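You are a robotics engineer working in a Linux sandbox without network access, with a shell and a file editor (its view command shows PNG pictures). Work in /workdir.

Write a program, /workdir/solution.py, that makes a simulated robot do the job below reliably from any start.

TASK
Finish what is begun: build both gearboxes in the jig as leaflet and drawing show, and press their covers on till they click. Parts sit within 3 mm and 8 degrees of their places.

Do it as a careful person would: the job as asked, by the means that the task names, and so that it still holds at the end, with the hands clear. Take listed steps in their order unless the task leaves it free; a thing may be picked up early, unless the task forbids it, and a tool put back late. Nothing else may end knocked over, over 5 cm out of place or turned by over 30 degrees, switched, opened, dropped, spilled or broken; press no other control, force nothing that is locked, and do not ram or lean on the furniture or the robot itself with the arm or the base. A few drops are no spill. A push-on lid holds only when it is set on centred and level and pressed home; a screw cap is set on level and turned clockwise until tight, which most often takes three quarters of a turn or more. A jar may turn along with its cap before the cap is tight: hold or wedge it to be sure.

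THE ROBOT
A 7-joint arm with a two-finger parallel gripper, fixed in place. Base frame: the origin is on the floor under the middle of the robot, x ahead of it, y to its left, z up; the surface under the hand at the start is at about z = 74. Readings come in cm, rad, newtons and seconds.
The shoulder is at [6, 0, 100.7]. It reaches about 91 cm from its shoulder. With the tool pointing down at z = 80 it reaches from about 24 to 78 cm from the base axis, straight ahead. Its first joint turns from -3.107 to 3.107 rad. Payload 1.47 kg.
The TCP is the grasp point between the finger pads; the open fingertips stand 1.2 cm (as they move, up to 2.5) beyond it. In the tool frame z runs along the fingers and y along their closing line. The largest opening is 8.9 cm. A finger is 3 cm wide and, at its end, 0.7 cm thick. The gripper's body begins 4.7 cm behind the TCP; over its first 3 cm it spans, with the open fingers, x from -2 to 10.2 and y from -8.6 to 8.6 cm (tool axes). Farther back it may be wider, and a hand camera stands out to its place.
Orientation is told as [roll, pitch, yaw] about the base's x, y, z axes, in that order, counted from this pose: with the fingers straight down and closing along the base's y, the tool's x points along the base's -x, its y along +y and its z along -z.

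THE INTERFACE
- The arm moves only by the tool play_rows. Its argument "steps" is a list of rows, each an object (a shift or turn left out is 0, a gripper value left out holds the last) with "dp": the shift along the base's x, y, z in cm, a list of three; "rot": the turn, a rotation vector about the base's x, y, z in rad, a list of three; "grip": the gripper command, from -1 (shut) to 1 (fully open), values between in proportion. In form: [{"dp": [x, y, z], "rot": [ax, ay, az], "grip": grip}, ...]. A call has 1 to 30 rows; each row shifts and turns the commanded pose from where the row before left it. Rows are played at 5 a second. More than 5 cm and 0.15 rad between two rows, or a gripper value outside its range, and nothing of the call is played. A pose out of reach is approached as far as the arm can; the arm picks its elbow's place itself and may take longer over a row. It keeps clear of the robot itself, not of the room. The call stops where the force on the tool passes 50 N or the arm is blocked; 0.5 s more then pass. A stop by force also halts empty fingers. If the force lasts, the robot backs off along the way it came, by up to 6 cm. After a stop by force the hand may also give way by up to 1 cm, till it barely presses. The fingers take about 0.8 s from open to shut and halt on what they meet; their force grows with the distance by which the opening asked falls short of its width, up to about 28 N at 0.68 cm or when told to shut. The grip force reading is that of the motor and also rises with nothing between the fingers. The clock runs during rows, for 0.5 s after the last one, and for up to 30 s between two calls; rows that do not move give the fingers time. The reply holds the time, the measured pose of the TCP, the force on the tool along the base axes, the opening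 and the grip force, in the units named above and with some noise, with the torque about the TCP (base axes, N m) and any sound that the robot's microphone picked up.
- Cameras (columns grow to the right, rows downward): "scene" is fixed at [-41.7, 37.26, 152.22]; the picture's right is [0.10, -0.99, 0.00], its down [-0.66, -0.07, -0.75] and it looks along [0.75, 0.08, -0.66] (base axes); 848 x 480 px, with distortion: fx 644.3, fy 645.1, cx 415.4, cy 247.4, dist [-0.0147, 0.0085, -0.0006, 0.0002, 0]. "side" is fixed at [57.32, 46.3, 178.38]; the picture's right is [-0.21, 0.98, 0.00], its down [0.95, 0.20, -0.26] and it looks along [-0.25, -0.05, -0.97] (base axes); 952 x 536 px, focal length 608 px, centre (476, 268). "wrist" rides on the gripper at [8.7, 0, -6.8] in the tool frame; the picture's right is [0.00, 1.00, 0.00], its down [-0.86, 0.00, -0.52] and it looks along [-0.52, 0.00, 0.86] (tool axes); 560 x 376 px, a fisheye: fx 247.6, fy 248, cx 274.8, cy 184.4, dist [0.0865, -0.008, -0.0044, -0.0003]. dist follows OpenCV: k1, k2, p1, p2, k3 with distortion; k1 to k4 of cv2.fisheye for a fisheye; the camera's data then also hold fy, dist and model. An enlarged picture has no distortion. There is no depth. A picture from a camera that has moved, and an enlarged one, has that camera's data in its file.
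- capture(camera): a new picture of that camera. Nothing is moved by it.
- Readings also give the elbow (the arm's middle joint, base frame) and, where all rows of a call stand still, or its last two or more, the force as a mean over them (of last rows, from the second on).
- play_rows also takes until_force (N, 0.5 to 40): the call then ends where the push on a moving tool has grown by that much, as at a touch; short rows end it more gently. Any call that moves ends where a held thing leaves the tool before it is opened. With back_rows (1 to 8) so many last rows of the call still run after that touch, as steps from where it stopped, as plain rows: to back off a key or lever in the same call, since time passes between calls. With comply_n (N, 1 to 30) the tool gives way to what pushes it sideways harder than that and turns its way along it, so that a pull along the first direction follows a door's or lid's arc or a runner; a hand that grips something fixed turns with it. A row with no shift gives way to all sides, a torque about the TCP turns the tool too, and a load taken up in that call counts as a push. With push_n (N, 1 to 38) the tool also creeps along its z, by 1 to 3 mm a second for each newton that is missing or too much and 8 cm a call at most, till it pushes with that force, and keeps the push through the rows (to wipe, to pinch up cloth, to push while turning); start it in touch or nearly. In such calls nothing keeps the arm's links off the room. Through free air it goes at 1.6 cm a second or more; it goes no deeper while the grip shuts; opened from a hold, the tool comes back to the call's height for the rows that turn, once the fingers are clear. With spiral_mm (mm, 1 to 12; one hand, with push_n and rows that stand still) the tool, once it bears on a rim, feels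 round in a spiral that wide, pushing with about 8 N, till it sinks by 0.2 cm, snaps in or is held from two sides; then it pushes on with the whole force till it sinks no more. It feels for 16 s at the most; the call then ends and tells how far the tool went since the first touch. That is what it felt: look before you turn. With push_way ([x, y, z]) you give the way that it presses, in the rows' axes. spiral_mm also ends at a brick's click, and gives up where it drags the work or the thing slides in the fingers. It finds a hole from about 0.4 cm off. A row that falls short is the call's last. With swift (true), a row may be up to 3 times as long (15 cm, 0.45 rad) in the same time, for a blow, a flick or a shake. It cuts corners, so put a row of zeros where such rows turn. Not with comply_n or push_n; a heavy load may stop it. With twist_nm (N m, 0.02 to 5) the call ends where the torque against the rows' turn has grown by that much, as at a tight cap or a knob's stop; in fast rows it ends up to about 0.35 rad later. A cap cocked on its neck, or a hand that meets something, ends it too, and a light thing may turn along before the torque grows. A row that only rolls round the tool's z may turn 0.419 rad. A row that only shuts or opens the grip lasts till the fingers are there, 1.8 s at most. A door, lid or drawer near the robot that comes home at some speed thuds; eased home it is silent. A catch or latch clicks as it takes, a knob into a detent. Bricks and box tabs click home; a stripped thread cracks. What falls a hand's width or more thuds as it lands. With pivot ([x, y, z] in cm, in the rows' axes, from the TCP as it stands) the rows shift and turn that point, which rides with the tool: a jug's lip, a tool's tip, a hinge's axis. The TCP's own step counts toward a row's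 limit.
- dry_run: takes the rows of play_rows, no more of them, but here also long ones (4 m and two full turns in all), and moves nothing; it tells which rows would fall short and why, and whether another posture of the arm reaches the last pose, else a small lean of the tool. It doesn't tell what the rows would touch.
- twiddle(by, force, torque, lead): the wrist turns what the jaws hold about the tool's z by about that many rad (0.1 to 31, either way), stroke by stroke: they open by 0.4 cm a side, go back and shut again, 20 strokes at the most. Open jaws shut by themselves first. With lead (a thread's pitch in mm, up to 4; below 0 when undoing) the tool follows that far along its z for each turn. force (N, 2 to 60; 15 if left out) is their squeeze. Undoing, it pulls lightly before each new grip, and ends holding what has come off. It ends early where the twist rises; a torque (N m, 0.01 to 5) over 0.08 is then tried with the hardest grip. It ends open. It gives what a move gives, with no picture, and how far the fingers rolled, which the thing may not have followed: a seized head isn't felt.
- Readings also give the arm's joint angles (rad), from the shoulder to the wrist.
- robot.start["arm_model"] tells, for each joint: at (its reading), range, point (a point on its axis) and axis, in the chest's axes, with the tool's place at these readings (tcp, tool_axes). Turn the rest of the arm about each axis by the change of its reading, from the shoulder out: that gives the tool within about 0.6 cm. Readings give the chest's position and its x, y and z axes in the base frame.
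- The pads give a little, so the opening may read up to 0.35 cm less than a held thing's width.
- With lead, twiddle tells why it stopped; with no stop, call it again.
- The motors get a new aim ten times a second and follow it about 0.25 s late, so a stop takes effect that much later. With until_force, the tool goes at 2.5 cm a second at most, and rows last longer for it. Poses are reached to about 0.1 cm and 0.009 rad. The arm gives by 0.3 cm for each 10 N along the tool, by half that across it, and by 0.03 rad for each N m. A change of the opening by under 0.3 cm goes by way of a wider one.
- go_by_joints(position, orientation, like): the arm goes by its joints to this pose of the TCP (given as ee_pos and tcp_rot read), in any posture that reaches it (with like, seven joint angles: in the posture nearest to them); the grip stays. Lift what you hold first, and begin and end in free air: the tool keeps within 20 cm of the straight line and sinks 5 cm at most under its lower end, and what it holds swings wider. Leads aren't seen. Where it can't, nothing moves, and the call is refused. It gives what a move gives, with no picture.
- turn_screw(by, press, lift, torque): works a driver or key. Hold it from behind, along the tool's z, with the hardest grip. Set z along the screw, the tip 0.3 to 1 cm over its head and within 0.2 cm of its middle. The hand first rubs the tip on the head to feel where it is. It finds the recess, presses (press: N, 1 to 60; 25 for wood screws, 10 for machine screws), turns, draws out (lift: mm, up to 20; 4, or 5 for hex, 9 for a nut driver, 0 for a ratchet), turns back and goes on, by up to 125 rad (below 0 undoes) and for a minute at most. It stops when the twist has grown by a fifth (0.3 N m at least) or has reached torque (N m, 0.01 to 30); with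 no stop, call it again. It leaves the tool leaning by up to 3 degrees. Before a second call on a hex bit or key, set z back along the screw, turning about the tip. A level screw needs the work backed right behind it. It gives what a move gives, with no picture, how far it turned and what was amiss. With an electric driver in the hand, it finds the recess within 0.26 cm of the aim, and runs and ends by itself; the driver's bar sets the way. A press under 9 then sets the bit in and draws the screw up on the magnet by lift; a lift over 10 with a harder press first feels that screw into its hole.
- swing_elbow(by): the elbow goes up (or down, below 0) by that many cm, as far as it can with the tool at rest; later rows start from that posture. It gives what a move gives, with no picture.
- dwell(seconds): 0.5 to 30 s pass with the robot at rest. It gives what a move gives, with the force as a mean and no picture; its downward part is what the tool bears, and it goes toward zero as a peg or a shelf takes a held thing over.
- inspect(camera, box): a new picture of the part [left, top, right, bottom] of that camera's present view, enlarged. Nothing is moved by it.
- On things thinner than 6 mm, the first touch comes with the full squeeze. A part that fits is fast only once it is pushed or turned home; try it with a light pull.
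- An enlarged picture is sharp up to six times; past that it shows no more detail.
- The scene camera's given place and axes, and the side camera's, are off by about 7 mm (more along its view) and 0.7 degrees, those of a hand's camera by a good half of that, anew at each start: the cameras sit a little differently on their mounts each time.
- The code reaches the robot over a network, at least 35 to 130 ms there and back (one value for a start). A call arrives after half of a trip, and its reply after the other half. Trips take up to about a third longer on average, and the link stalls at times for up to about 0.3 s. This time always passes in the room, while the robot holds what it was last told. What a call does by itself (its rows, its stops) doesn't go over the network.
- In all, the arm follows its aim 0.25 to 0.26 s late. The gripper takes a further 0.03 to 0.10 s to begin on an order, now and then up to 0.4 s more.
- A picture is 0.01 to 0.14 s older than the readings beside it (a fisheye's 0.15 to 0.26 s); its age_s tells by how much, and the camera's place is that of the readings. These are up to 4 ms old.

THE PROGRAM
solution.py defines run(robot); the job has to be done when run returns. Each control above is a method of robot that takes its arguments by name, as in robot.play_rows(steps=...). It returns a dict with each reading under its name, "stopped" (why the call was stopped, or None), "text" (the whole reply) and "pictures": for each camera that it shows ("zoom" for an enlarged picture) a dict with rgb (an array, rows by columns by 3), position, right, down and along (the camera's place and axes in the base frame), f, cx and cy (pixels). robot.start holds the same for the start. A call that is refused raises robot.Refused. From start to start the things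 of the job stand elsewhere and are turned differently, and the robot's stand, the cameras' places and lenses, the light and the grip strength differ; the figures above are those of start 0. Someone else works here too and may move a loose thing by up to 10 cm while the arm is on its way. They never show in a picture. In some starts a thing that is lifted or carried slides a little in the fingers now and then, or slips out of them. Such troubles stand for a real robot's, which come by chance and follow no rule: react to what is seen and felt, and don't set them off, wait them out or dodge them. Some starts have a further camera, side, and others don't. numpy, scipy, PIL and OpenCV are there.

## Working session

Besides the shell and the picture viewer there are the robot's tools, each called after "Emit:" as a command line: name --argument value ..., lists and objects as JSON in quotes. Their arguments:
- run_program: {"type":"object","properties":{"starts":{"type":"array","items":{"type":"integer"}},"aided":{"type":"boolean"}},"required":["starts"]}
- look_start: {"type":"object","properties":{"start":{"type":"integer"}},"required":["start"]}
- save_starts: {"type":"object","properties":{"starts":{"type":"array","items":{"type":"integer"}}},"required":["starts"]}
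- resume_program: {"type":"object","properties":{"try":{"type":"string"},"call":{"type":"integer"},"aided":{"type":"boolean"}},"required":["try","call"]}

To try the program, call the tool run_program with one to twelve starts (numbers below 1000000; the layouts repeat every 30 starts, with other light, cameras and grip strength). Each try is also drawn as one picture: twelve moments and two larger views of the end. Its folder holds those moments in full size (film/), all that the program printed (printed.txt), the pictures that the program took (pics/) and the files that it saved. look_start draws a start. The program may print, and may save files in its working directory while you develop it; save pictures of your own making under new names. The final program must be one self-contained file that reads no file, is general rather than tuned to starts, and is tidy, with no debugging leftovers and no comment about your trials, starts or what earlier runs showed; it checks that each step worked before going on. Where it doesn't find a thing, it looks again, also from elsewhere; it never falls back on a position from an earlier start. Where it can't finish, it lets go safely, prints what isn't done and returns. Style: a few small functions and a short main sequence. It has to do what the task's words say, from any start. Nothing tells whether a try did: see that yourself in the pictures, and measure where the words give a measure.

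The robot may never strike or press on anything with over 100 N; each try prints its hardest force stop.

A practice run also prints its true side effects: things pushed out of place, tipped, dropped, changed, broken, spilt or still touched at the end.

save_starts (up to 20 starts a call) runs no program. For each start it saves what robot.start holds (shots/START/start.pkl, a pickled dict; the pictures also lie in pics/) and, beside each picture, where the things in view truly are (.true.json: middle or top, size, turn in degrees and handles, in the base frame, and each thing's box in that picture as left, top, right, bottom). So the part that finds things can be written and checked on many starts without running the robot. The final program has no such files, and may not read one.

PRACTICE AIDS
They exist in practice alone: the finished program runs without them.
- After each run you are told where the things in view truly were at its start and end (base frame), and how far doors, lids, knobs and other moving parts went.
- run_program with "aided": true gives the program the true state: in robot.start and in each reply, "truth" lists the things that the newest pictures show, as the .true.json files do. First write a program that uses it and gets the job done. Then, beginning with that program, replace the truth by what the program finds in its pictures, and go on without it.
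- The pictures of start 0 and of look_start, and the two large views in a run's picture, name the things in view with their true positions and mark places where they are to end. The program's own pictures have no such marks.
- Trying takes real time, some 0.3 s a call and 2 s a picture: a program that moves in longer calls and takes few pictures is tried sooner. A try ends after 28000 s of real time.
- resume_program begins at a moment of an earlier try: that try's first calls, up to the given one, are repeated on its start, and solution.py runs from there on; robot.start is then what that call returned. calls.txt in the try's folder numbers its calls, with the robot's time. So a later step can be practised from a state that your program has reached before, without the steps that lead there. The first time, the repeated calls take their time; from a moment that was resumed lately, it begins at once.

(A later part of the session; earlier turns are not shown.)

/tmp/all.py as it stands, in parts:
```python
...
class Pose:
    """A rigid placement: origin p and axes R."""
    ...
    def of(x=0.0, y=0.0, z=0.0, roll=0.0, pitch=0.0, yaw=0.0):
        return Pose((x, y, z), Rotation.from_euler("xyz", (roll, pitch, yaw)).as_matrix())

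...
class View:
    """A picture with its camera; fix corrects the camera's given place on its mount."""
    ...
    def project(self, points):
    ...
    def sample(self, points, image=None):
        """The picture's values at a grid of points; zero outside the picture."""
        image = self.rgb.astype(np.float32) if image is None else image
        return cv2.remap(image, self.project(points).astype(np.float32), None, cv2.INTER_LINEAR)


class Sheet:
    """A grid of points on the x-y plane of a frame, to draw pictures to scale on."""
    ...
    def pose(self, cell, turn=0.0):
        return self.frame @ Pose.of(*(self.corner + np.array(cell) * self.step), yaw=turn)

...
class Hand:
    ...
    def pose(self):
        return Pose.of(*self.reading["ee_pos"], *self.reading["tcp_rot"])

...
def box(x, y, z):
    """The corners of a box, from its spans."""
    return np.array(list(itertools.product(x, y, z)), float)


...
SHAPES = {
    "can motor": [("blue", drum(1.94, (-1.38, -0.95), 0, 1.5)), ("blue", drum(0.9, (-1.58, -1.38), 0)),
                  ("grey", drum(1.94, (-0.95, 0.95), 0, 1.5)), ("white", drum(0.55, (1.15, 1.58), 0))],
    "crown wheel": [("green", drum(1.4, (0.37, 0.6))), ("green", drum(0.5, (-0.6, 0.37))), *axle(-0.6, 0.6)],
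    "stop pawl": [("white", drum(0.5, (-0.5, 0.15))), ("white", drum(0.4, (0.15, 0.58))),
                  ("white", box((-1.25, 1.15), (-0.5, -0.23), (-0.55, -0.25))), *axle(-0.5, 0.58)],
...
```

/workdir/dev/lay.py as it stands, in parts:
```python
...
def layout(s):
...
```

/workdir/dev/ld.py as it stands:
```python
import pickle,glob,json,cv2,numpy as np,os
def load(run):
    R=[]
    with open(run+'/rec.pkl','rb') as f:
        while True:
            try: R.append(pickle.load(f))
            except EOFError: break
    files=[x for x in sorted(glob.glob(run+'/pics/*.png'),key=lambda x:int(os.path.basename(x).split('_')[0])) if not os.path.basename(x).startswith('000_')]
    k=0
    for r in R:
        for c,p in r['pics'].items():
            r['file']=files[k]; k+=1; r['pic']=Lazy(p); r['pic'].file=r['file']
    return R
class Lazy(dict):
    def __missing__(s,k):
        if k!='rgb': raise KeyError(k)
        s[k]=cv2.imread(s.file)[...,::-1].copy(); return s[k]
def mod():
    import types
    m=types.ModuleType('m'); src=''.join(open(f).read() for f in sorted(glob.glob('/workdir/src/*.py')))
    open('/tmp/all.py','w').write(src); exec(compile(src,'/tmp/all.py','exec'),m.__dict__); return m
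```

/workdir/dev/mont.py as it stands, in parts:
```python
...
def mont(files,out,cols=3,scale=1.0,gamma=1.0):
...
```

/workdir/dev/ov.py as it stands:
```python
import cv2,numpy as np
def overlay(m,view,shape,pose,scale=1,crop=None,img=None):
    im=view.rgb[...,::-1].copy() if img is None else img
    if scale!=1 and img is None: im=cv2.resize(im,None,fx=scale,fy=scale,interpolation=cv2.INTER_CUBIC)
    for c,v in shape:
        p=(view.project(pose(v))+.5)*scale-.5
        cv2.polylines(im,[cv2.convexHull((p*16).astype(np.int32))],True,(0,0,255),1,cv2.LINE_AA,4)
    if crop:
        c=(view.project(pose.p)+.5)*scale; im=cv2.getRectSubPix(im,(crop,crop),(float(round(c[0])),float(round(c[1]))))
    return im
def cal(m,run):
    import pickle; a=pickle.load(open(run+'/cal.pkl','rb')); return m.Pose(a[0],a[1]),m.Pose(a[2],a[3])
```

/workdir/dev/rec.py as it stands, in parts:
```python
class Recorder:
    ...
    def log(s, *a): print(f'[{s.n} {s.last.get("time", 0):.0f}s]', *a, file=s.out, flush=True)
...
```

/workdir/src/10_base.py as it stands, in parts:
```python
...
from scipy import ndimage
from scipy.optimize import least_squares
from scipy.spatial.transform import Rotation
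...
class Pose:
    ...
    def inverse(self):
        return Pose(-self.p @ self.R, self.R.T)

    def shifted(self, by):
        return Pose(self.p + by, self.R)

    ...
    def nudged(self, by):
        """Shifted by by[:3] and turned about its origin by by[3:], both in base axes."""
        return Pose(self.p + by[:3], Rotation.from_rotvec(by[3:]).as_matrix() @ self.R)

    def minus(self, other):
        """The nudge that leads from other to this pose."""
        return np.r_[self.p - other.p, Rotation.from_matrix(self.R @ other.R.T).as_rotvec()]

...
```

View /workdir/v/a.jpg

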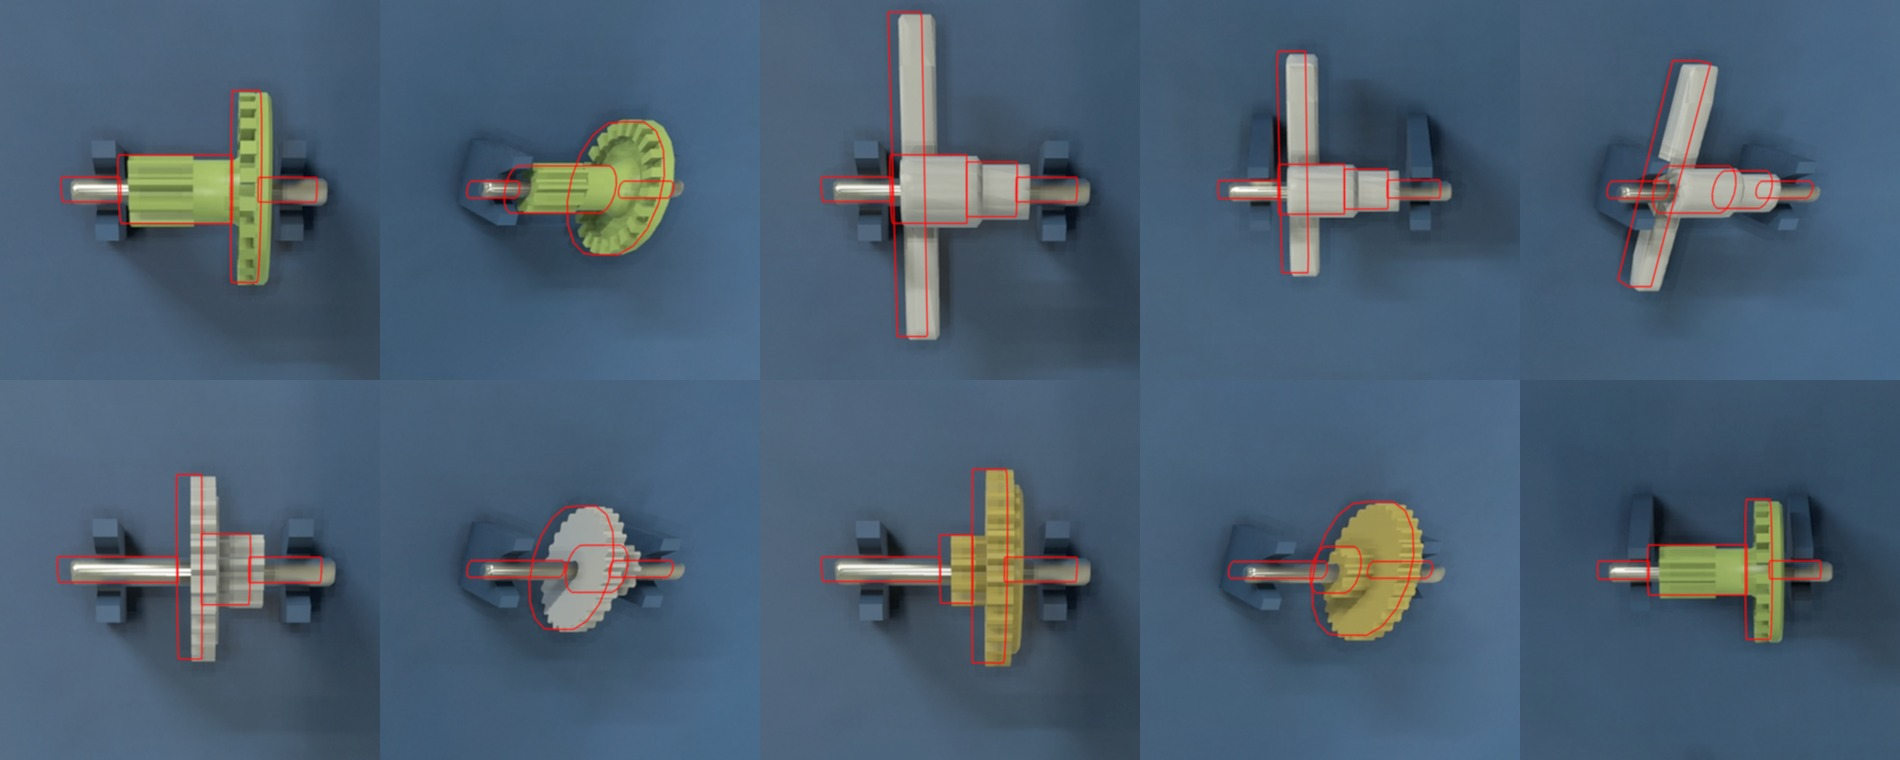

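```bash
cd /workdir && cat > dev/t_col.py <<'E'
import sys; sys.path.insert(0,'dev')
from ld import *; from mont import mont; from ov import *; from lay import *
np.set_printoptions(precision=2,suppress=True,linewidth=200)
m=mod()
def feat(px,ref):
    q=np.log((px+4.)/(ref+4.)); return np.stack([q[...,0]-q[...,2],q[...,1]-(q[...,0]+q[...,2])/2,q.mean(-1)],-1)
def px(view,shape,pose,cls,er=5):
    lab=np.zeros(view.rgb.shape[:2],np.uint8)
    for c,v in sorted(shape,key=lambda s:-np.linalg.norm(pose(s[1].mean(0))-view.camera.p)):
        cv2.fillConvexPoly(lab,cv2.convexHull(view.project(pose(v)).astype(np.int32)),int(c==cls))
    return view.rgb[cv2.erode(lab,np.ones((er,er)))>0].astype(float)
def show(n,F): 
    F=np.vstack(F); print(f'   {n:8s}',*[np.percentile(F[:,i],[5,50,95]) for i in range(3)])
for s in (2,4,13,19):
    run=f'runs/014_start{s}'; R=load(run); fix,tray=cal(m,run); P=[r for r in R if 'file' in r]
    ov=[m.View(r['pic'],fix) for r in P if r['tag']=='over']
    sh=m.Sheet(tray@m.Pose.of(0,-12),(20,8),.2); ref=np.median(ov[1].sample(sh.points).reshape(-1,3),0); print(s,ref)
    sh=m.Sheet(tray@m.Pose.of(12,-12),(3,3),.2); print('   same spot',[np.median(v.sample(sh.points).reshape(-1,3),0) for v in ov[:2]])
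    D={}
    for name,u in zip(('crown wheel','stop pawl','step wheel','cam wheel'),(-6.6,-2.2,2.2,6.6)):
        for r in [r for r in P if r['tag']=='fork '+name]:
            v=m.View(r['pic'],fix)
            for c in {c for c,_ in m.SHAPES[name]}: D.setdefault(c,[]).append(feat(px(v,m.SHAPES[name],tray@m.Pose.of(u,-2.4,1.6),c),ref))
            D.setdefault('tray',[]).append(feat(px(v,[('t',m.box((1.5,2.2),(-2,2),(-1,-1)))],tray@m.Pose.of(u,-2.4,1.6),'t'),ref))
    for v in ov[1:3]:
        jig=tray@m.Pose.of(21.36,-3.44,2)
        for y in (-4,0,4): D.setdefault('jig',[]).append(feat(px(v,[('t',m.box((-5,5),(y-.3,y+.3),(0,0)))],jig,'t',1),ref))
        for y in (-2.2,2.2): D.setdefault('black',[]).append(feat(px(v,[('t',m.box((-5,5),(y-.7,y+.7),(0,0)))],jig,'t',1),ref))
    for v in [m.View(r['pic'],fix) for r in P if r['tag']=='cal']: D.setdefault('table',[]).append(feat(px(v,[('t',m.box((-10,10),(-7,-5.9),(0,0)))],tray,'t',1),ref))
    for c in sorted(D): show(c,D[c])
E
python3 dev/t_col.py
```

```text
2 [130.73 136.02 128.05]
   same spot [array([154.67, 160.77, 153.53], dtype=float32), array([132.54, 137.72, 129.47], dtype=float32)]
   black    [-0.38 -0.24 -0.14] [-0.08 -0.03  0.05] [-2.6  -1.95 -1.24]
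   green    [0.09 0.26 0.31] [0.25 0.36 0.41] [-0.68 -0.17  0.08]
   jig      [-0.06  0.07  0.12] [0.01 0.06 0.09] [-0.96 -0.08  0.24]
   steel    [-0.85 -0.14 -0.04] [-0.05 -0.02  0.02] [-1.08 -0.31  0.55]
   table    [-0.02  0.    0.02] [-0.01 -0.    0.01] [-1.12 -0.11  0.01]
   tray     [-0.97 -0.89 -0.8 ] [-0.05 -0.03 -0.  ] [-0.77 -0.58 -0.42]
   white    [-0.34 -0.18 -0.16] [-0.05 -0.03 -0.02] [-0.53  0.09  0.25]
   yellow   [0.22 0.54 0.63] [0.11 0.23 0.27] [-0.6  -0.25 -0.06]
4 [141.66 134.69 108.5 ]
   same spot [array([148.09, 141.04, 114.52], dtype=float32), array([142.28, 135.47, 108.62], dtype=float32)]
   black    [-0.26 -0.18 -0.08] [-0.08 -0.02  0.06] [-2.58 -2.03 -1.31]
   green    [0.07 0.26 0.32] [0.24 0.36 0.41] [-0.7  -0.16  0.05]
   jig      [-0.12  0.07  0.14] [-0.02  0.05  0.09] [-1.43 -0.07  0.25]
   steel    [-0.81 -0.19 -0.06] [-0.06 -0.02  0.01] [-1.03 -0.27  0.57]
   table    [-0.02  0.    0.02] [-0.01 -0.    0.01] [-1.3  -0.09  0.04]
   tray     [-0.96 -0.88 -0.79] [-0.06 -0.04 -0.01] [-0.74 -0.55 -0.41]
   white    [-0.33 -0.2  -0.18] [-0.05 -0.04 -0.02] [-0.43  0.14  0.26]
   yellow   [0.22 0.56 0.66] [0.11 0.24 0.28] [-0.59 -0.19 -0.03]
13 [137.08 135.25 123.87]
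   same spot [array([125.38, 124.13, 115.1 ], dtype=float32), array([137.01, 135.  , 123.  ], dtype=float32)]
   black    [-0.32 -0.22 -0.1 ] [-0.08 -0.03  0.04] [-2.58 -1.95 -1.21]
   green    [0.09 0.27 0.32] [0.25 0.36 0.41] [-0.79 -0.27 -0.09]
   jig      [0.03 0.09 0.13] [0.03 0.06 0.08] [-0.42  0.01  0.28]
   steel    [-0.91 -0.16 -0.05] [-0.05 -0.02  0.02] [-1.25 -0.45  0.46]
   table    [-0.01  0.01  0.02] [-0.01  0.    0.01] [-0.3  -0.13 -0.01]
   tray     [-0.97 -0.89 -0.77] [-0.06 -0.03 -0.  ] [-0.81 -0.67 -0.46]
   white    [-0.39 -0.18 -0.16] [-0.05 -0.03 -0.02] [-0.6  -0.    0.21]
   yellow   [0.21 0.54 0.64] [0.12 0.23 0.27] [-0.66 -0.28 -0.06]
19 [163.02 151.95 130.25]
   same spot [array([ 94.54, 100.25, 105.32], dtype=float32), array([156.25, 146.14, 124.16], dtype=float32)]
   black    [-0.22 -0.17 -0.09] [-0.08 -0.04  0.02] [-2.57 -1.9  -1.21]
   green    [0.09 0.27 0.33] [0.25 0.36 0.41] [-0.88 -0.34 -0.11]
   jig      [-0.07  0.08  0.14] [-0.01  0.06  0.09] [-1.37 -0.05  0.29]
   steel    [-0.84 -0.16 -0.05] [-0.05 -0.02  0.01] [-1.17 -0.42  0.43]
   table    [-0.01  0.01  0.03] [-0.01  0.    0.01] [-0.38 -0.14  0.07]
   tray     [-0.96 -0.88 -0.76] [-0.06 -0.04 -0.01] [-0.87 -0.71 -0.49]
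   white    [-0.38 -0.18 -0.16] [-0.05 -0.03 -0.02] [-0.64 -0.02  0.21]
   yellow   [0.29 0.54 0.66] [0.14 0.23 0.28] [-0.71 -0.38 -0.11]
```

```bash
cd /workdir && cat > dev/t_col2.py <<'E'
import sys; sys.path.insert(0,'dev')
from ld import *; from mont import mont; from ov import *; from lay import *
np.set_printoptions(precision=2,suppress=True,linewidth=200)
m=mod(); ims=[]
def tones(rgb,ref):
    q=np.log((rgb/ref*[1.1,1.03,.92]+.03)); return np.stack([q[...,0]-q[...,2],q[...,1]-(q[...,0]+q[...,2])/2,q.mean(-1)],-1)
for s in (0,22,21):
    R=load(f'runs/009_start{s}'); P=[r for r in R if 'file' in r]; T,J,yaw,u,v=layout(s); jig=m.Pose.of(*J[:2],74,yaw=np.radians(yaw))
    ov=[m.View(r['pic']) for r in P if r['tag']=='over']
    sh=m.Sheet(jig@m.Pose.of(-15,-9),(20,8),.2); px=ov[1].sample(sh.points).reshape(-1,3); ref=np.median(px[px.sum(1)>0],0)
    for tag in ('housing','can motor','slide rack','housing cover')[:4 if s==0 else 2]:
        rr=[r for r in P if r['tag']==tag]
        if not rr: continue
        t=tones(rr[0]['pic']['rgb'].astype(float),ref)
        if tag=='can motor' and s==0:
            for n,(x,y) in dict(cap=(270,245),can=(265,350),side=(190,350),pin=(260,435)).items(): print(n,np.median(t[y-6:y+6,x-6:x+6].reshape(-1,3),0))
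        if tag=='slide rack':
            for n,(x,y) in dict(tip=(233,160),bar=(233,300),blk=(290,210),teeth=(236,420)).items(): print(n,np.median(t[y-6:y+6,x-6:x+6].reshape(-1,3),0))
        ims.append(cv2.applyColorMap(np.clip((t[...,0]+t[...,1]+.3)/.8*255,0,255).astype(np.uint8),cv2.COLORMAP_TURBO))
mont(ims,'v/a.jpg',4,0.8,1)
E
python3 dev/t_col2.py
```

```text
cap [-1.36 -0.18 -1.14]
can [-0.1   0.04 -0.54]
side [ 0.03  0.05 -0.37]
pin [ 0.02  0.01 -0.14]
tip [ 0.05  0.01 -0.12]
bar [-0.1   0.03 -0.79]
blk [-0.09  0.03 -0.59]
teeth [-0.15  0.06 -1.97]
```

View /workdir/v/a.jpg

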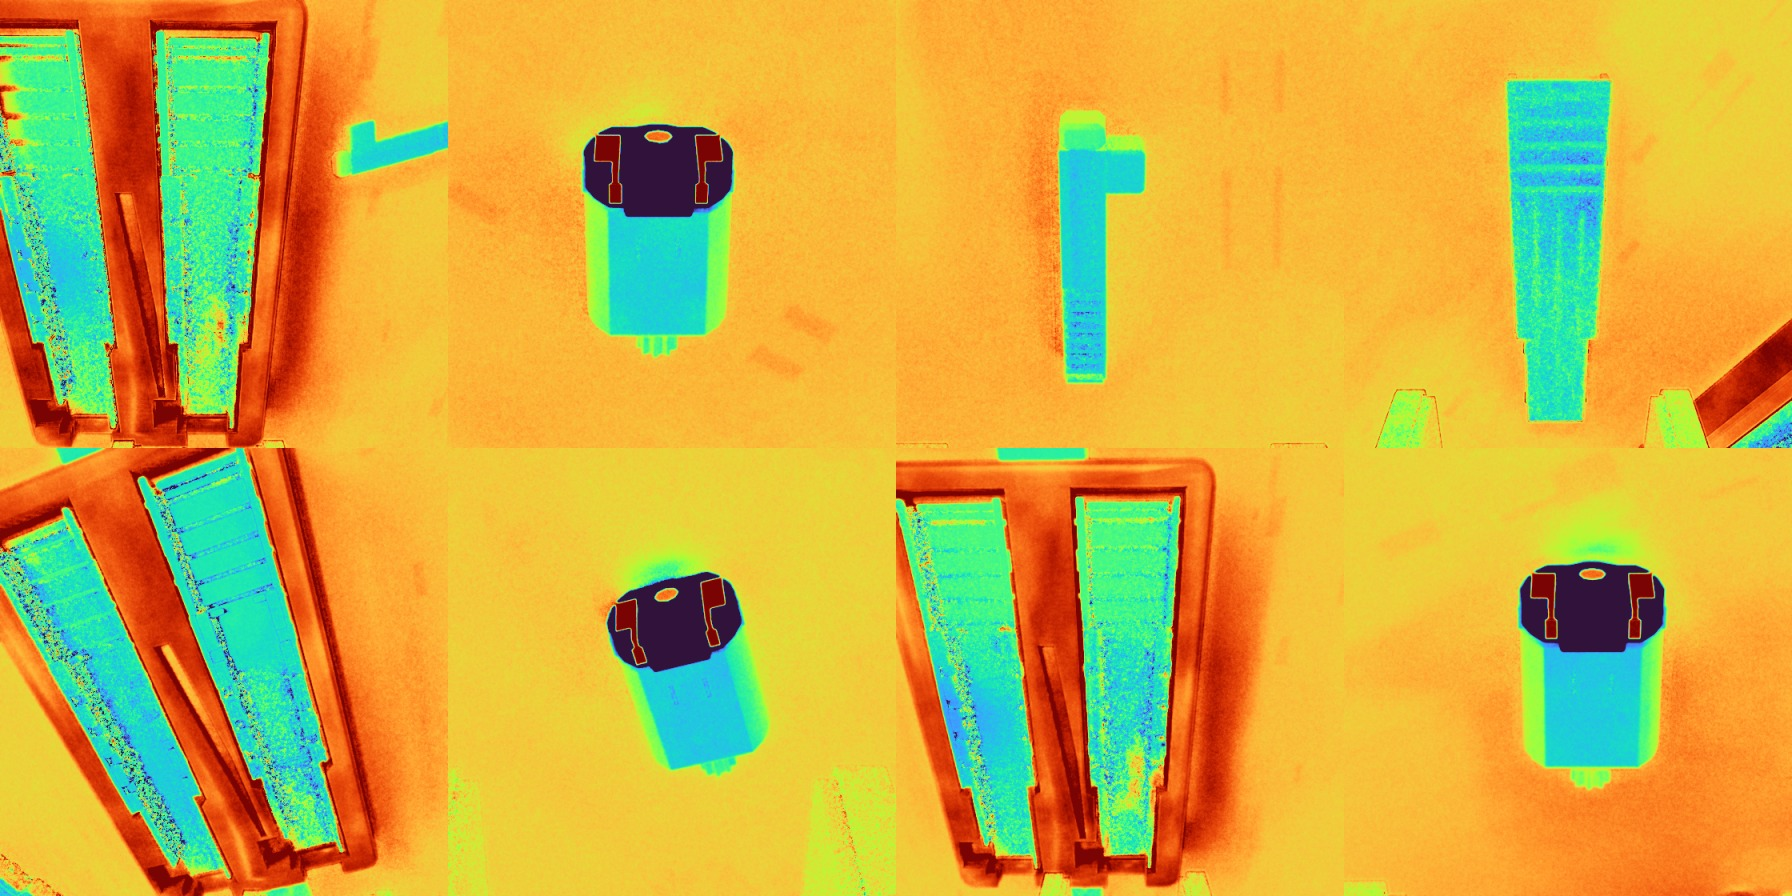

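```bash
cd /workdir
cat > src/15_models.py <<'E'


# ---------------------------------------------------------------- the things

def box(x, y, z):
    """The corners of a box, from its spans."""
    return np.array(list(itertools.product(x, y, z)), float)


def drum(diameter, span, axis=1, flats=9.0):
    """The corners of a cylinder round the x or y axis, perhaps cut flat above and below."""
    angles = np.linspace(0, 2 * np.pi, 16, endpoint=False)
    ring = diameter / 2 * np.c_[np.cos(angles), np.sin(angles)]
    ring[:, 1] = np.clip(ring[:, 1], -flats / 2, flats / 2)
    return np.vstack([np.insert(ring, axis, end, axis=1) for end in span])


def axle(*hub):
    return [("steel", drum(0.18, (-1.1, hub[0]))), ("steel", drum(0.18, (hub[1], 1.1)))]


class Shape:
    """A thing made of convex pieces, each given by its colour and corners; the first is the most telling."""

    def __init__(self, *pieces):
        self.colours, corners = zip(*pieces)
        self.corners = np.vstack(corners)
        self.splits = np.cumsum([len(c) for c in corners])[:-1]
        self.middles = np.array([c.mean(0) for c in corners])
        self.radius = np.linalg.norm(self.corners, axis=1).max()


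MOTOR = Shape(("blue", drum(1.94, (-1.38, -0.95), 0, 1.5)), ("blue", drum(0.9, (-1.58, -1.38), 0)),
              ("grey", drum(1.94, (-0.95, 0.95), 0, 1.5)), ("white", drum(0.55, (1.15, 1.58), 0)))
CROWN = Shape(("green", drum(1.4, (0.34, 0.6))), ("green", drum(0.5, (-0.6, 0.34))), *axle(-0.6, 0.6))
PAWL = Shape(("white", box((-1.25, 1.15), (-0.5, -0.22), (-0.55, -0.25))),
             ("white", drum(0.52, (-0.5, 0.15))), ("white", drum(0.4, (0.15, 0.58))), *axle(-0.5, 0.58))
STEP = Shape(("white", drum(1.3, (-0.1, 0.12))), ("white", drum(0.52, (0.12, 0.52))), *axle(-0.1, 0.52))
CAM = Shape(("yellow", drum(1.42, (0.2, 0.48))), ("yellow", drum(0.5, (-0.08, 0.2))), *axle(-0.08, 0.48))
RACK = Shape(("grey", box((-0.6, 1.9), (-0.075, 0.595), (-0.3, 0.15))),
             ("dark", box((-2.3, -0.6), (-0.075, 0.595), (-0.3, 0.15))),
             ("white", box((1.9, 2.3), (-0.05, 0.57), (-0.3, 0.15))),
             ("grey", box((1.15, 1.85), (-0.6, -0.075), (-0.3, 0.3))))
COVER = Shape(("dark", box((-5.7, 2.08), (-1.3, 1.3), (-0.5, 0.5))), ("dark", box((2.08, 5.7), (-1, 1), (-0.5, 0.5))))
HOUSING = Shape(*[("housing", box(*spans)) for spans in (
    ((-5.58, 2.08), (-1.3, 1.3), (1.97, 2)), ((2.08, 5.7), (-1, 1), (1.07, 1.1)),
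    ((-5.7, -5.58), (-1.3, -1.05), (1.97, 2)), ((-5.7, -5.58), (1.05, 1.3), (1.97, 2)),
    ((2.08, 5.7), (0.78, 1), (1.1, 2)), ((2.08, 4.6), (-1, -0.78), (1.1, 2)))])

# Ranges of yellowness, greenness and brightness (logarithms, with the table's colour as the gauge).
COLOURS = {"table": ((0.13, 0.5), (-0.16, 0.04), (-2.0, 0.9)), "housing": ((-9, 0.22), (-9, 9), (-9, 9)),
           "white": ((-0.3, 0.13), (-0.1, 0.12), (-0.7, 9)), "steel": ((-0.35, 0.15), (-0.1, 0.15), (-1.1, 9)),
           "grey": ((-0.35, 0.14), (-0.1, 0.2), (-1.5, 9)), "dark": ((-0.35, 0.14), (-9, 9), (-9, 9)),
           "green": ((0.45, 9), (0.06, 9), (-1.6, 9)), "yellow": ((0.6, 9), (-0.3, 0.03), (-0.95, 9)),
           "blue": ((-9, -0.95), (-9, 9), (-9, 9))}
COLOUR_BLUR = np.array([0.05, 0.04, 0.25], np.float32)
TABLE_TINT = np.array([1.1, 1.03, 0.92], np.float32)
TONE_AXES = np.array([[0.5, -1, 1 / 3], [1, 1, 1 / 3], [-1.5, 0, 1 / 3]], np.float32)
E
cat > src/30_fit.py <<'E'


# ---------------------------------------------------------------- seeing things

class Sight:
    """A view, read as how well each pixel matches each colour: from -1 to 1, and 0 where it can't tell."""

    def __init__(self, view, table_colour, size=1.0):
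        self.view, self.size, self.maps = view, size, {}
        rgb = cv2.resize(view.rgb.astype(np.float32), None, fx=size, fy=size, interpolation=cv2.INTER_AREA)
        self.tones = np.log(rgb / table_colour * TABLE_TINT + 0.03) @ TONE_AXES
        self.telling = np.ones(rgb.shape[:2], np.float32)

    def __getitem__(self, colour):
        if colour not in self.maps:
            low, high = np.array(COLOURS[colour], np.float32).T
            margin = np.minimum(self.tones - low, high - self.tones) / COLOUR_BLUR
            self.maps[colour] = np.clip(margin.min(2), -1, 1) * self.telling
        return self.maps[colour]

    def pixels(self, points):
        return (self.view.project(points) + 0.5) * self.size - 0.5

    def draw(self, shape, pose, border=0):
        """A window on the picture and, in it, the number (from 1) of the piece that each pixel shows."""
        pixels = self.pixels(pose(shape.corners))
        low = np.clip(pixels.min(0) - border, 0, np.subtract(self.telling.shape[::-1], 1)).astype(int)
        high = np.clip(pixels.max(0) + border + 2, low + 1, self.telling.shape[::-1]).astype(int)
        labels = np.zeros((high - low)[::-1], np.uint8)
        pieces = np.split(((pixels - low) * 16).astype(np.int32), shape.splits)
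        for piece in np.argsort(-np.linalg.norm(pose(shape.middles) - self.view.camera.p, axis=1)):
            cv2.fillConvexPoly(labels, cv2.convexHull(pieces[piece]), int(piece) + 1, cv2.LINE_8, 4)
        return np.s_[low[1]:high[1], low[0]:high[0]], labels

    def ignore(self, shape, pose):
        window, labels = self.draw(shape, pose, 2)
        self.telling[window][cv2.dilate(labels, None) > 0] = 0
        self.maps = {}

    def match(self, shape, pose):
        """The summed match of the pixels that the shape covers at this pose."""
        window, labels = self.draw(shape, pose)
        return sum(self[colour][window][labels == piece].sum() for piece, colour in enumerate(shape.colours, 1))

    def likeness(self, shape, pose):
        """1 if the colours are right all over the shape and stop at its outline."""
        window, labels = self.draw(shape, pose, 8)
        inside, weight = labels > 0, self.telling[window]
        rim = ndimage.binary_dilation(inside, iterations=6) & ~ndimage.binary_dilation(inside, iterations=2)
        return min(self.match(shape, pose) / (weight[inside].sum() + 9),
                   0.3 - self[shape.colours[0]][window][rim].sum() / (weight[rim].sum() + 9))


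FLAT, FREE = [0, 1, 5], [0, 1, 2, 3, 4, 5]


def fit(sights, shape, pose, freedoms, reach=0.3, trials=300):
    """The match and the pose nearby at which the shape matches the sights best."""
    scale = np.eye(6)[freedoms] * np.r_[1, 1, 1, [1 / shape.radius] * 3]

    def misfit(x):
        return -sum(sight.match(shape, pose.nudged(x @ scale)) for sight in sights)

    simplex = np.vstack([np.zeros(len(scale)), reach * np.eye(len(scale))])
    result = minimize(misfit, simplex[0], method="Nelder-Mead",
                      options=dict(initial_simplex=simplex, maxfev=trials, xatol=0.004, fatol=np.inf))
    return -result.fun, pose.nudged(result.x @ scale)


def best_fit(sights, shape, guesses, freedoms):
    """Fits ever fewer of the guesses ever more finely; gives the best one's likeness and pose."""
    fits = [(sum(sight.match(shape, pose) for sight in sights), pose) for pose in guesses]
    for keep, reach, trials in ((2 * len(freedoms), 0.4, 15), (3, -0.25, 40), (1, 0.1, 60), (1, -0.05, 60)):
        fits = sorted(fits, key=lambda pair: -pair[0])[:keep]
        fits = [fit(sights, shape, pose, freedoms, reach, trials * len(freedoms)) for _, pose in fits]
    pose = fits[0][1]
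    return np.mean([sight.likeness(shape, pose) for sight in sights]), pose


def guesses_at(spot, shape, rolls=(0,)):
    """Poses all round that put the shape's first piece on the spot."""
    turns = [Pose.of(roll=roll, yaw=yaw) for roll in rolls for yaw in np.radians(range(0, 360, 15))]
    return [turn.shifted(spot - turn(shape.middles[0])) for turn in turns]
E
sed -i 's/from scipy.optimize import least_squares/from scipy.optimize import least_squares, minimize/' src/10_base.py
cat >> dev/ov.py <<'E'
def pieces(shape): return list(zip(shape.colours,np.split(shape.corners,shape.splits)))
def tablecol(m,view,tray):
    sh=m.Sheet(tray@m.Pose.of(0,-11),(20,8),.2); px=view.sample(sh.points).reshape(-1,3); return np.median(px[px.sum(1)>0],0)
E
cat > dev/t_fit1.py <<'E'
import sys,time; sys.path.insert(0,'dev')
from ld import *; from mont import mont; from ov import *; from lay import *
np.set_printoptions(precision=2,suppress=True,linewidth=200)
m=mod(); ims=[]; SH={'crown wheel':m.CROWN,'stop pawl':m.PAWL,'step wheel':m.STEP,'cam wheel':m.CAM}
for s in map(int,sys.argv[1:]):
    run=f'runs/014_start{s}'; R=load(run); fix,tray=cal(m,run); P=[r for r in R if 'file' in r]
    ref=tablecol(m,m.View([r for r in P if r['tag']=='over'][1]['pic'],fix),tray)
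    for name,u in zip(SH,(-6.6,-2.2,2.2,6.6)):
        S=[m.Sight(m.View(r['pic'],fix),ref,.4) for r in P if r['tag']=='fork '+name]; t0=time.time()
        q,p=m.best_fit(S[:1],SH[name],[tray@m.Pose.of(u,-2.4,1.6)],m.FLAT); q2,p2=m.best_fit(S,SH[name],[tray@m.Pose.of(u,-2.4,1.6)],m.FREE)
        print(s,name,round(q,2),(tray.inverse()@p).minus(m.Pose.of(u,-2.4,1.6))[[0,1,5]],round(q2,2),(tray.inverse()@p2).minus(m.Pose.of(u,-2.4,1.6)),round(time.time()-t0,1))
    D=[r for r in P if r['tag'].startswith('drop')]
    for i in range(0,len(D),3):
        name=D[i]['tag'][5:]; S=[m.Sight(m.View(r['pic'],fix),ref,.4) for r in D[i:i+3]]; t0=time.time()
        c=m.Pose.of(*D[i]['pose'][0],*D[i]['pose'][1])((-8.7,0,-5.5))
        t=min([t for t in D[i]['reply']['truth'] if t['name']==name],key=lambda t:np.linalg.norm(t['centre']-c))
        q,p=m.best_fit(S,SH[name],m.guesses_at(c+[.2,-.2,.2],SH[name],np.radians(range(0,360,30))),m.FREE)
        ax=p.R[:,1]
        print(s,name,round(q,2),p.p-t['centre'],'tilt',round(np.degrees(np.arccos(ax[2]))),t['tilt'],'up',p.R[2,2].round(2),round(time.time()-t0,1))
        ims.append(overlay(m,S[2].view,pieces(SH[name]),p,1,300))
mont(ims,'v/a.jpg',8,.75,0.8)
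E
python3 dev/t_fit1.py 2 13 19 4
```

```text
2 crown wheel 0.77 [ 0.01  0.02 -0.01] 0.78 [ 0.02  0.03 -0.02  0.03  0.07  0.  ] 0.9
2 stop pawl 0.91 [0.02 0.02 0.01] 0.81 [ 0.01  0.02  0.03 -0.01  0.03  0.  ] 0.8
2 step wheel 0.77 [-0.02  0.02  0.  ] 0.7 [-0.01  0.01  0.07 -0.    0.06  0.01] 0.6
2 cam wheel 0.63 [0.01 0.02 0.01] 0.63 [0.02 0.02 0.01 0.03 0.05 0.02] 0.7
2 crown wheel 0.56 [-0.51  0.01  0.  ] tilt 132 140 up 0.74 3.0
2 crown wheel 0.4 [ 0.08  0.38 -0.01] tilt 78 68 up 0.97 3.5
2 stop pawl 0.43 [-0.01  0.16 -0.24] tilt 65 90 up -0.91 4.5
2 stop pawl 0.58 [-0.14  0.06 -0.14] tilt 87 90 up -0.9 5.3
2 step wheel 0.41 [-0.    0.1   0.05] tilt 90 90 up 0.99 4.2
2 step wheel 0.54 [-0.02  0.08  0.03] tilt 121 62 up -0.84 3.6
2 cam wheel 0.7 [-0.04 -0.    0.01] tilt 132 135 up -0.74 3.6
2 cam wheel 0.5 [-0.01  0.08 -0.04] tilt 67 65 up 0.92 4.5
13 crown wheel 0.73 [ 0.01  0.01 -0.01] 0.76 [ 0.02  0.02 -0.    0.03  0.06  0.01] 1.2
13 stop pawl 0.9 [ 0.03  0.   -0.  ] 0.8 [ 0.02  0.01  0.04 -0.02  0.01 -0.  ] 1.1
13 step wheel 0.75 [0.03 0.01 0.01] 0.72 [0.03 0.   0.03 0.01 0.1  0.01] 1.1
13 cam wheel 0.61 [ 0.04 -0.01  0.01] 0.67 [ 0.05  0.01 -0.01  0.05  0.1   0.02] 1.3
13 crown wheel 0.49 [-0.02  0.42  0.11] tilt 137 68 up 0.67 4.5
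13 crown wheel 0.5 [-0.1   0.35  0.09] tilt 132 68 up 0.69 3.3
13 stop pawl 0.44 [-0.42 -0.33  0.13] tilt 69 85 up -0.81 3.9
13 stop pawl 0.55 [-0.29  0.44  0.13] tilt 102 90 up -0.22 4.1
13 step wheel 0.17 [ 0.19  0.1  -0.17] tilt 94 90 up -1.0 4.6
13 step wheel 0.66 [-0.1   0.06  0.04] tilt 118 118 up 0.88 4.0
13 cam wheel 0.64 [-0.05  0.02 -0.04] tilt 132 135 up -0.59 4.1
13 cam wheel 0.41 [-0.11 -0.55  0.25] tilt 113 65 up 0.82 3.6
19 crown wheel 0.76 [0.02 0.   0.  ] 0.75 [ 0.01  0.02  0.    0.03 -0.01  0.01] 0.9
19 stop pawl 0.91 [ 0.   -0.02 -0.  ] 0.79 [ 0.   -0.02  0.08 -0.01  0.01 -0.  ] 1.0
19 step wheel 0.81 [ 0.02 -0.01  0.01] 0.69 [ 0.02  0.   -0.01  0.01  0.1   0.01] 0.9
19 cam wheel 0.67 [ 0.03 -0.   -0.  ] 0.66 [ 0.03  0.01 -0.03  0.02 -0.    0.01] 1.0
19 crown wheel 0.48 [-0.23  0.26 -0.07] tilt 81 68 up 0.96 4.8
19 crown wheel 0.43 [0.12 0.29 0.14] tilt 111 46 up 0.91 4.4
19 stop pawl 0.59 [-0.47  0.    0.01] tilt 98 108 up -0.55 5.4
19 stop pawl 0.76 [-0.1  -0.07  0.2 ] tilt 111 108 up 0.94 4.2
19 step wheel 0.53 [ 0.01 -0.01  0.08] tilt 118 118 up -0.88 3.6
19 step wheel 0.54 [ 0.   -0.    0.04] tilt 118 118 up -0.83 4.1
19 cam wheel 0.56 [-0.03 -0.06  0.09] tilt 91 90 up 0.73 4.6
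19 cam wheel 0.52 [-0.46 -0.37  0.21] tilt 111 65 up 0.91 4.3
4 crown wheel 0.78 [ 0.01 -0.02 -0.01] 0.75 [ 0.01 -0.    0.01  0.03  0.09  0.  ] 0.9
4 stop pawl 0.9 [ 0.03 -0.01 -0.  ] 0.84 [ 0.03  0.    0.02 -0.01  0.    0.  ] 1.2
4 step wheel 0.8 [ 0.01  0.   -0.  ] 0.74 [ 0.02  0.02 -0.    0.01 -0.07  0.  ] 0.9
4 cam wheel 0.7 [0.02 0.02 0.  ] 0.71 [ 0.02  0.02  0.02  0.02 -0.    0.  ] 1.0
4 crown wheel 0.7 [-0.06  0.1   0.03] tilt 69 68 up 0.64 3.3
4 crown wheel 0.63 [-0.34  0.3   0.17] tilt 143 140 up 0.58 3.0
4 stop pawl 0.73 [-0.18  0.05 -0.47] tilt 166 108 up -0.24 4.9
4 stop pawl 0.5 [-0.52  0.07 -0.12] tilt 97 108 up 0.41 5.9
4 step wheel 0.43 [ 0.01  0.04 -0.12] tilt 177 118 up 0.06 3.6
4 step wheel 0.71 [-0.06  0.09  0.05] tilt 118 118 up -0.83 3.5
4 cam wheel 0.39 [0.51 0.2  0.19] tilt 113 65 up 0.84 3.7
4 cam wheel 0.42 [-0.08  0.02  0.08] tilt 91 90 up 0.99 4.9
```

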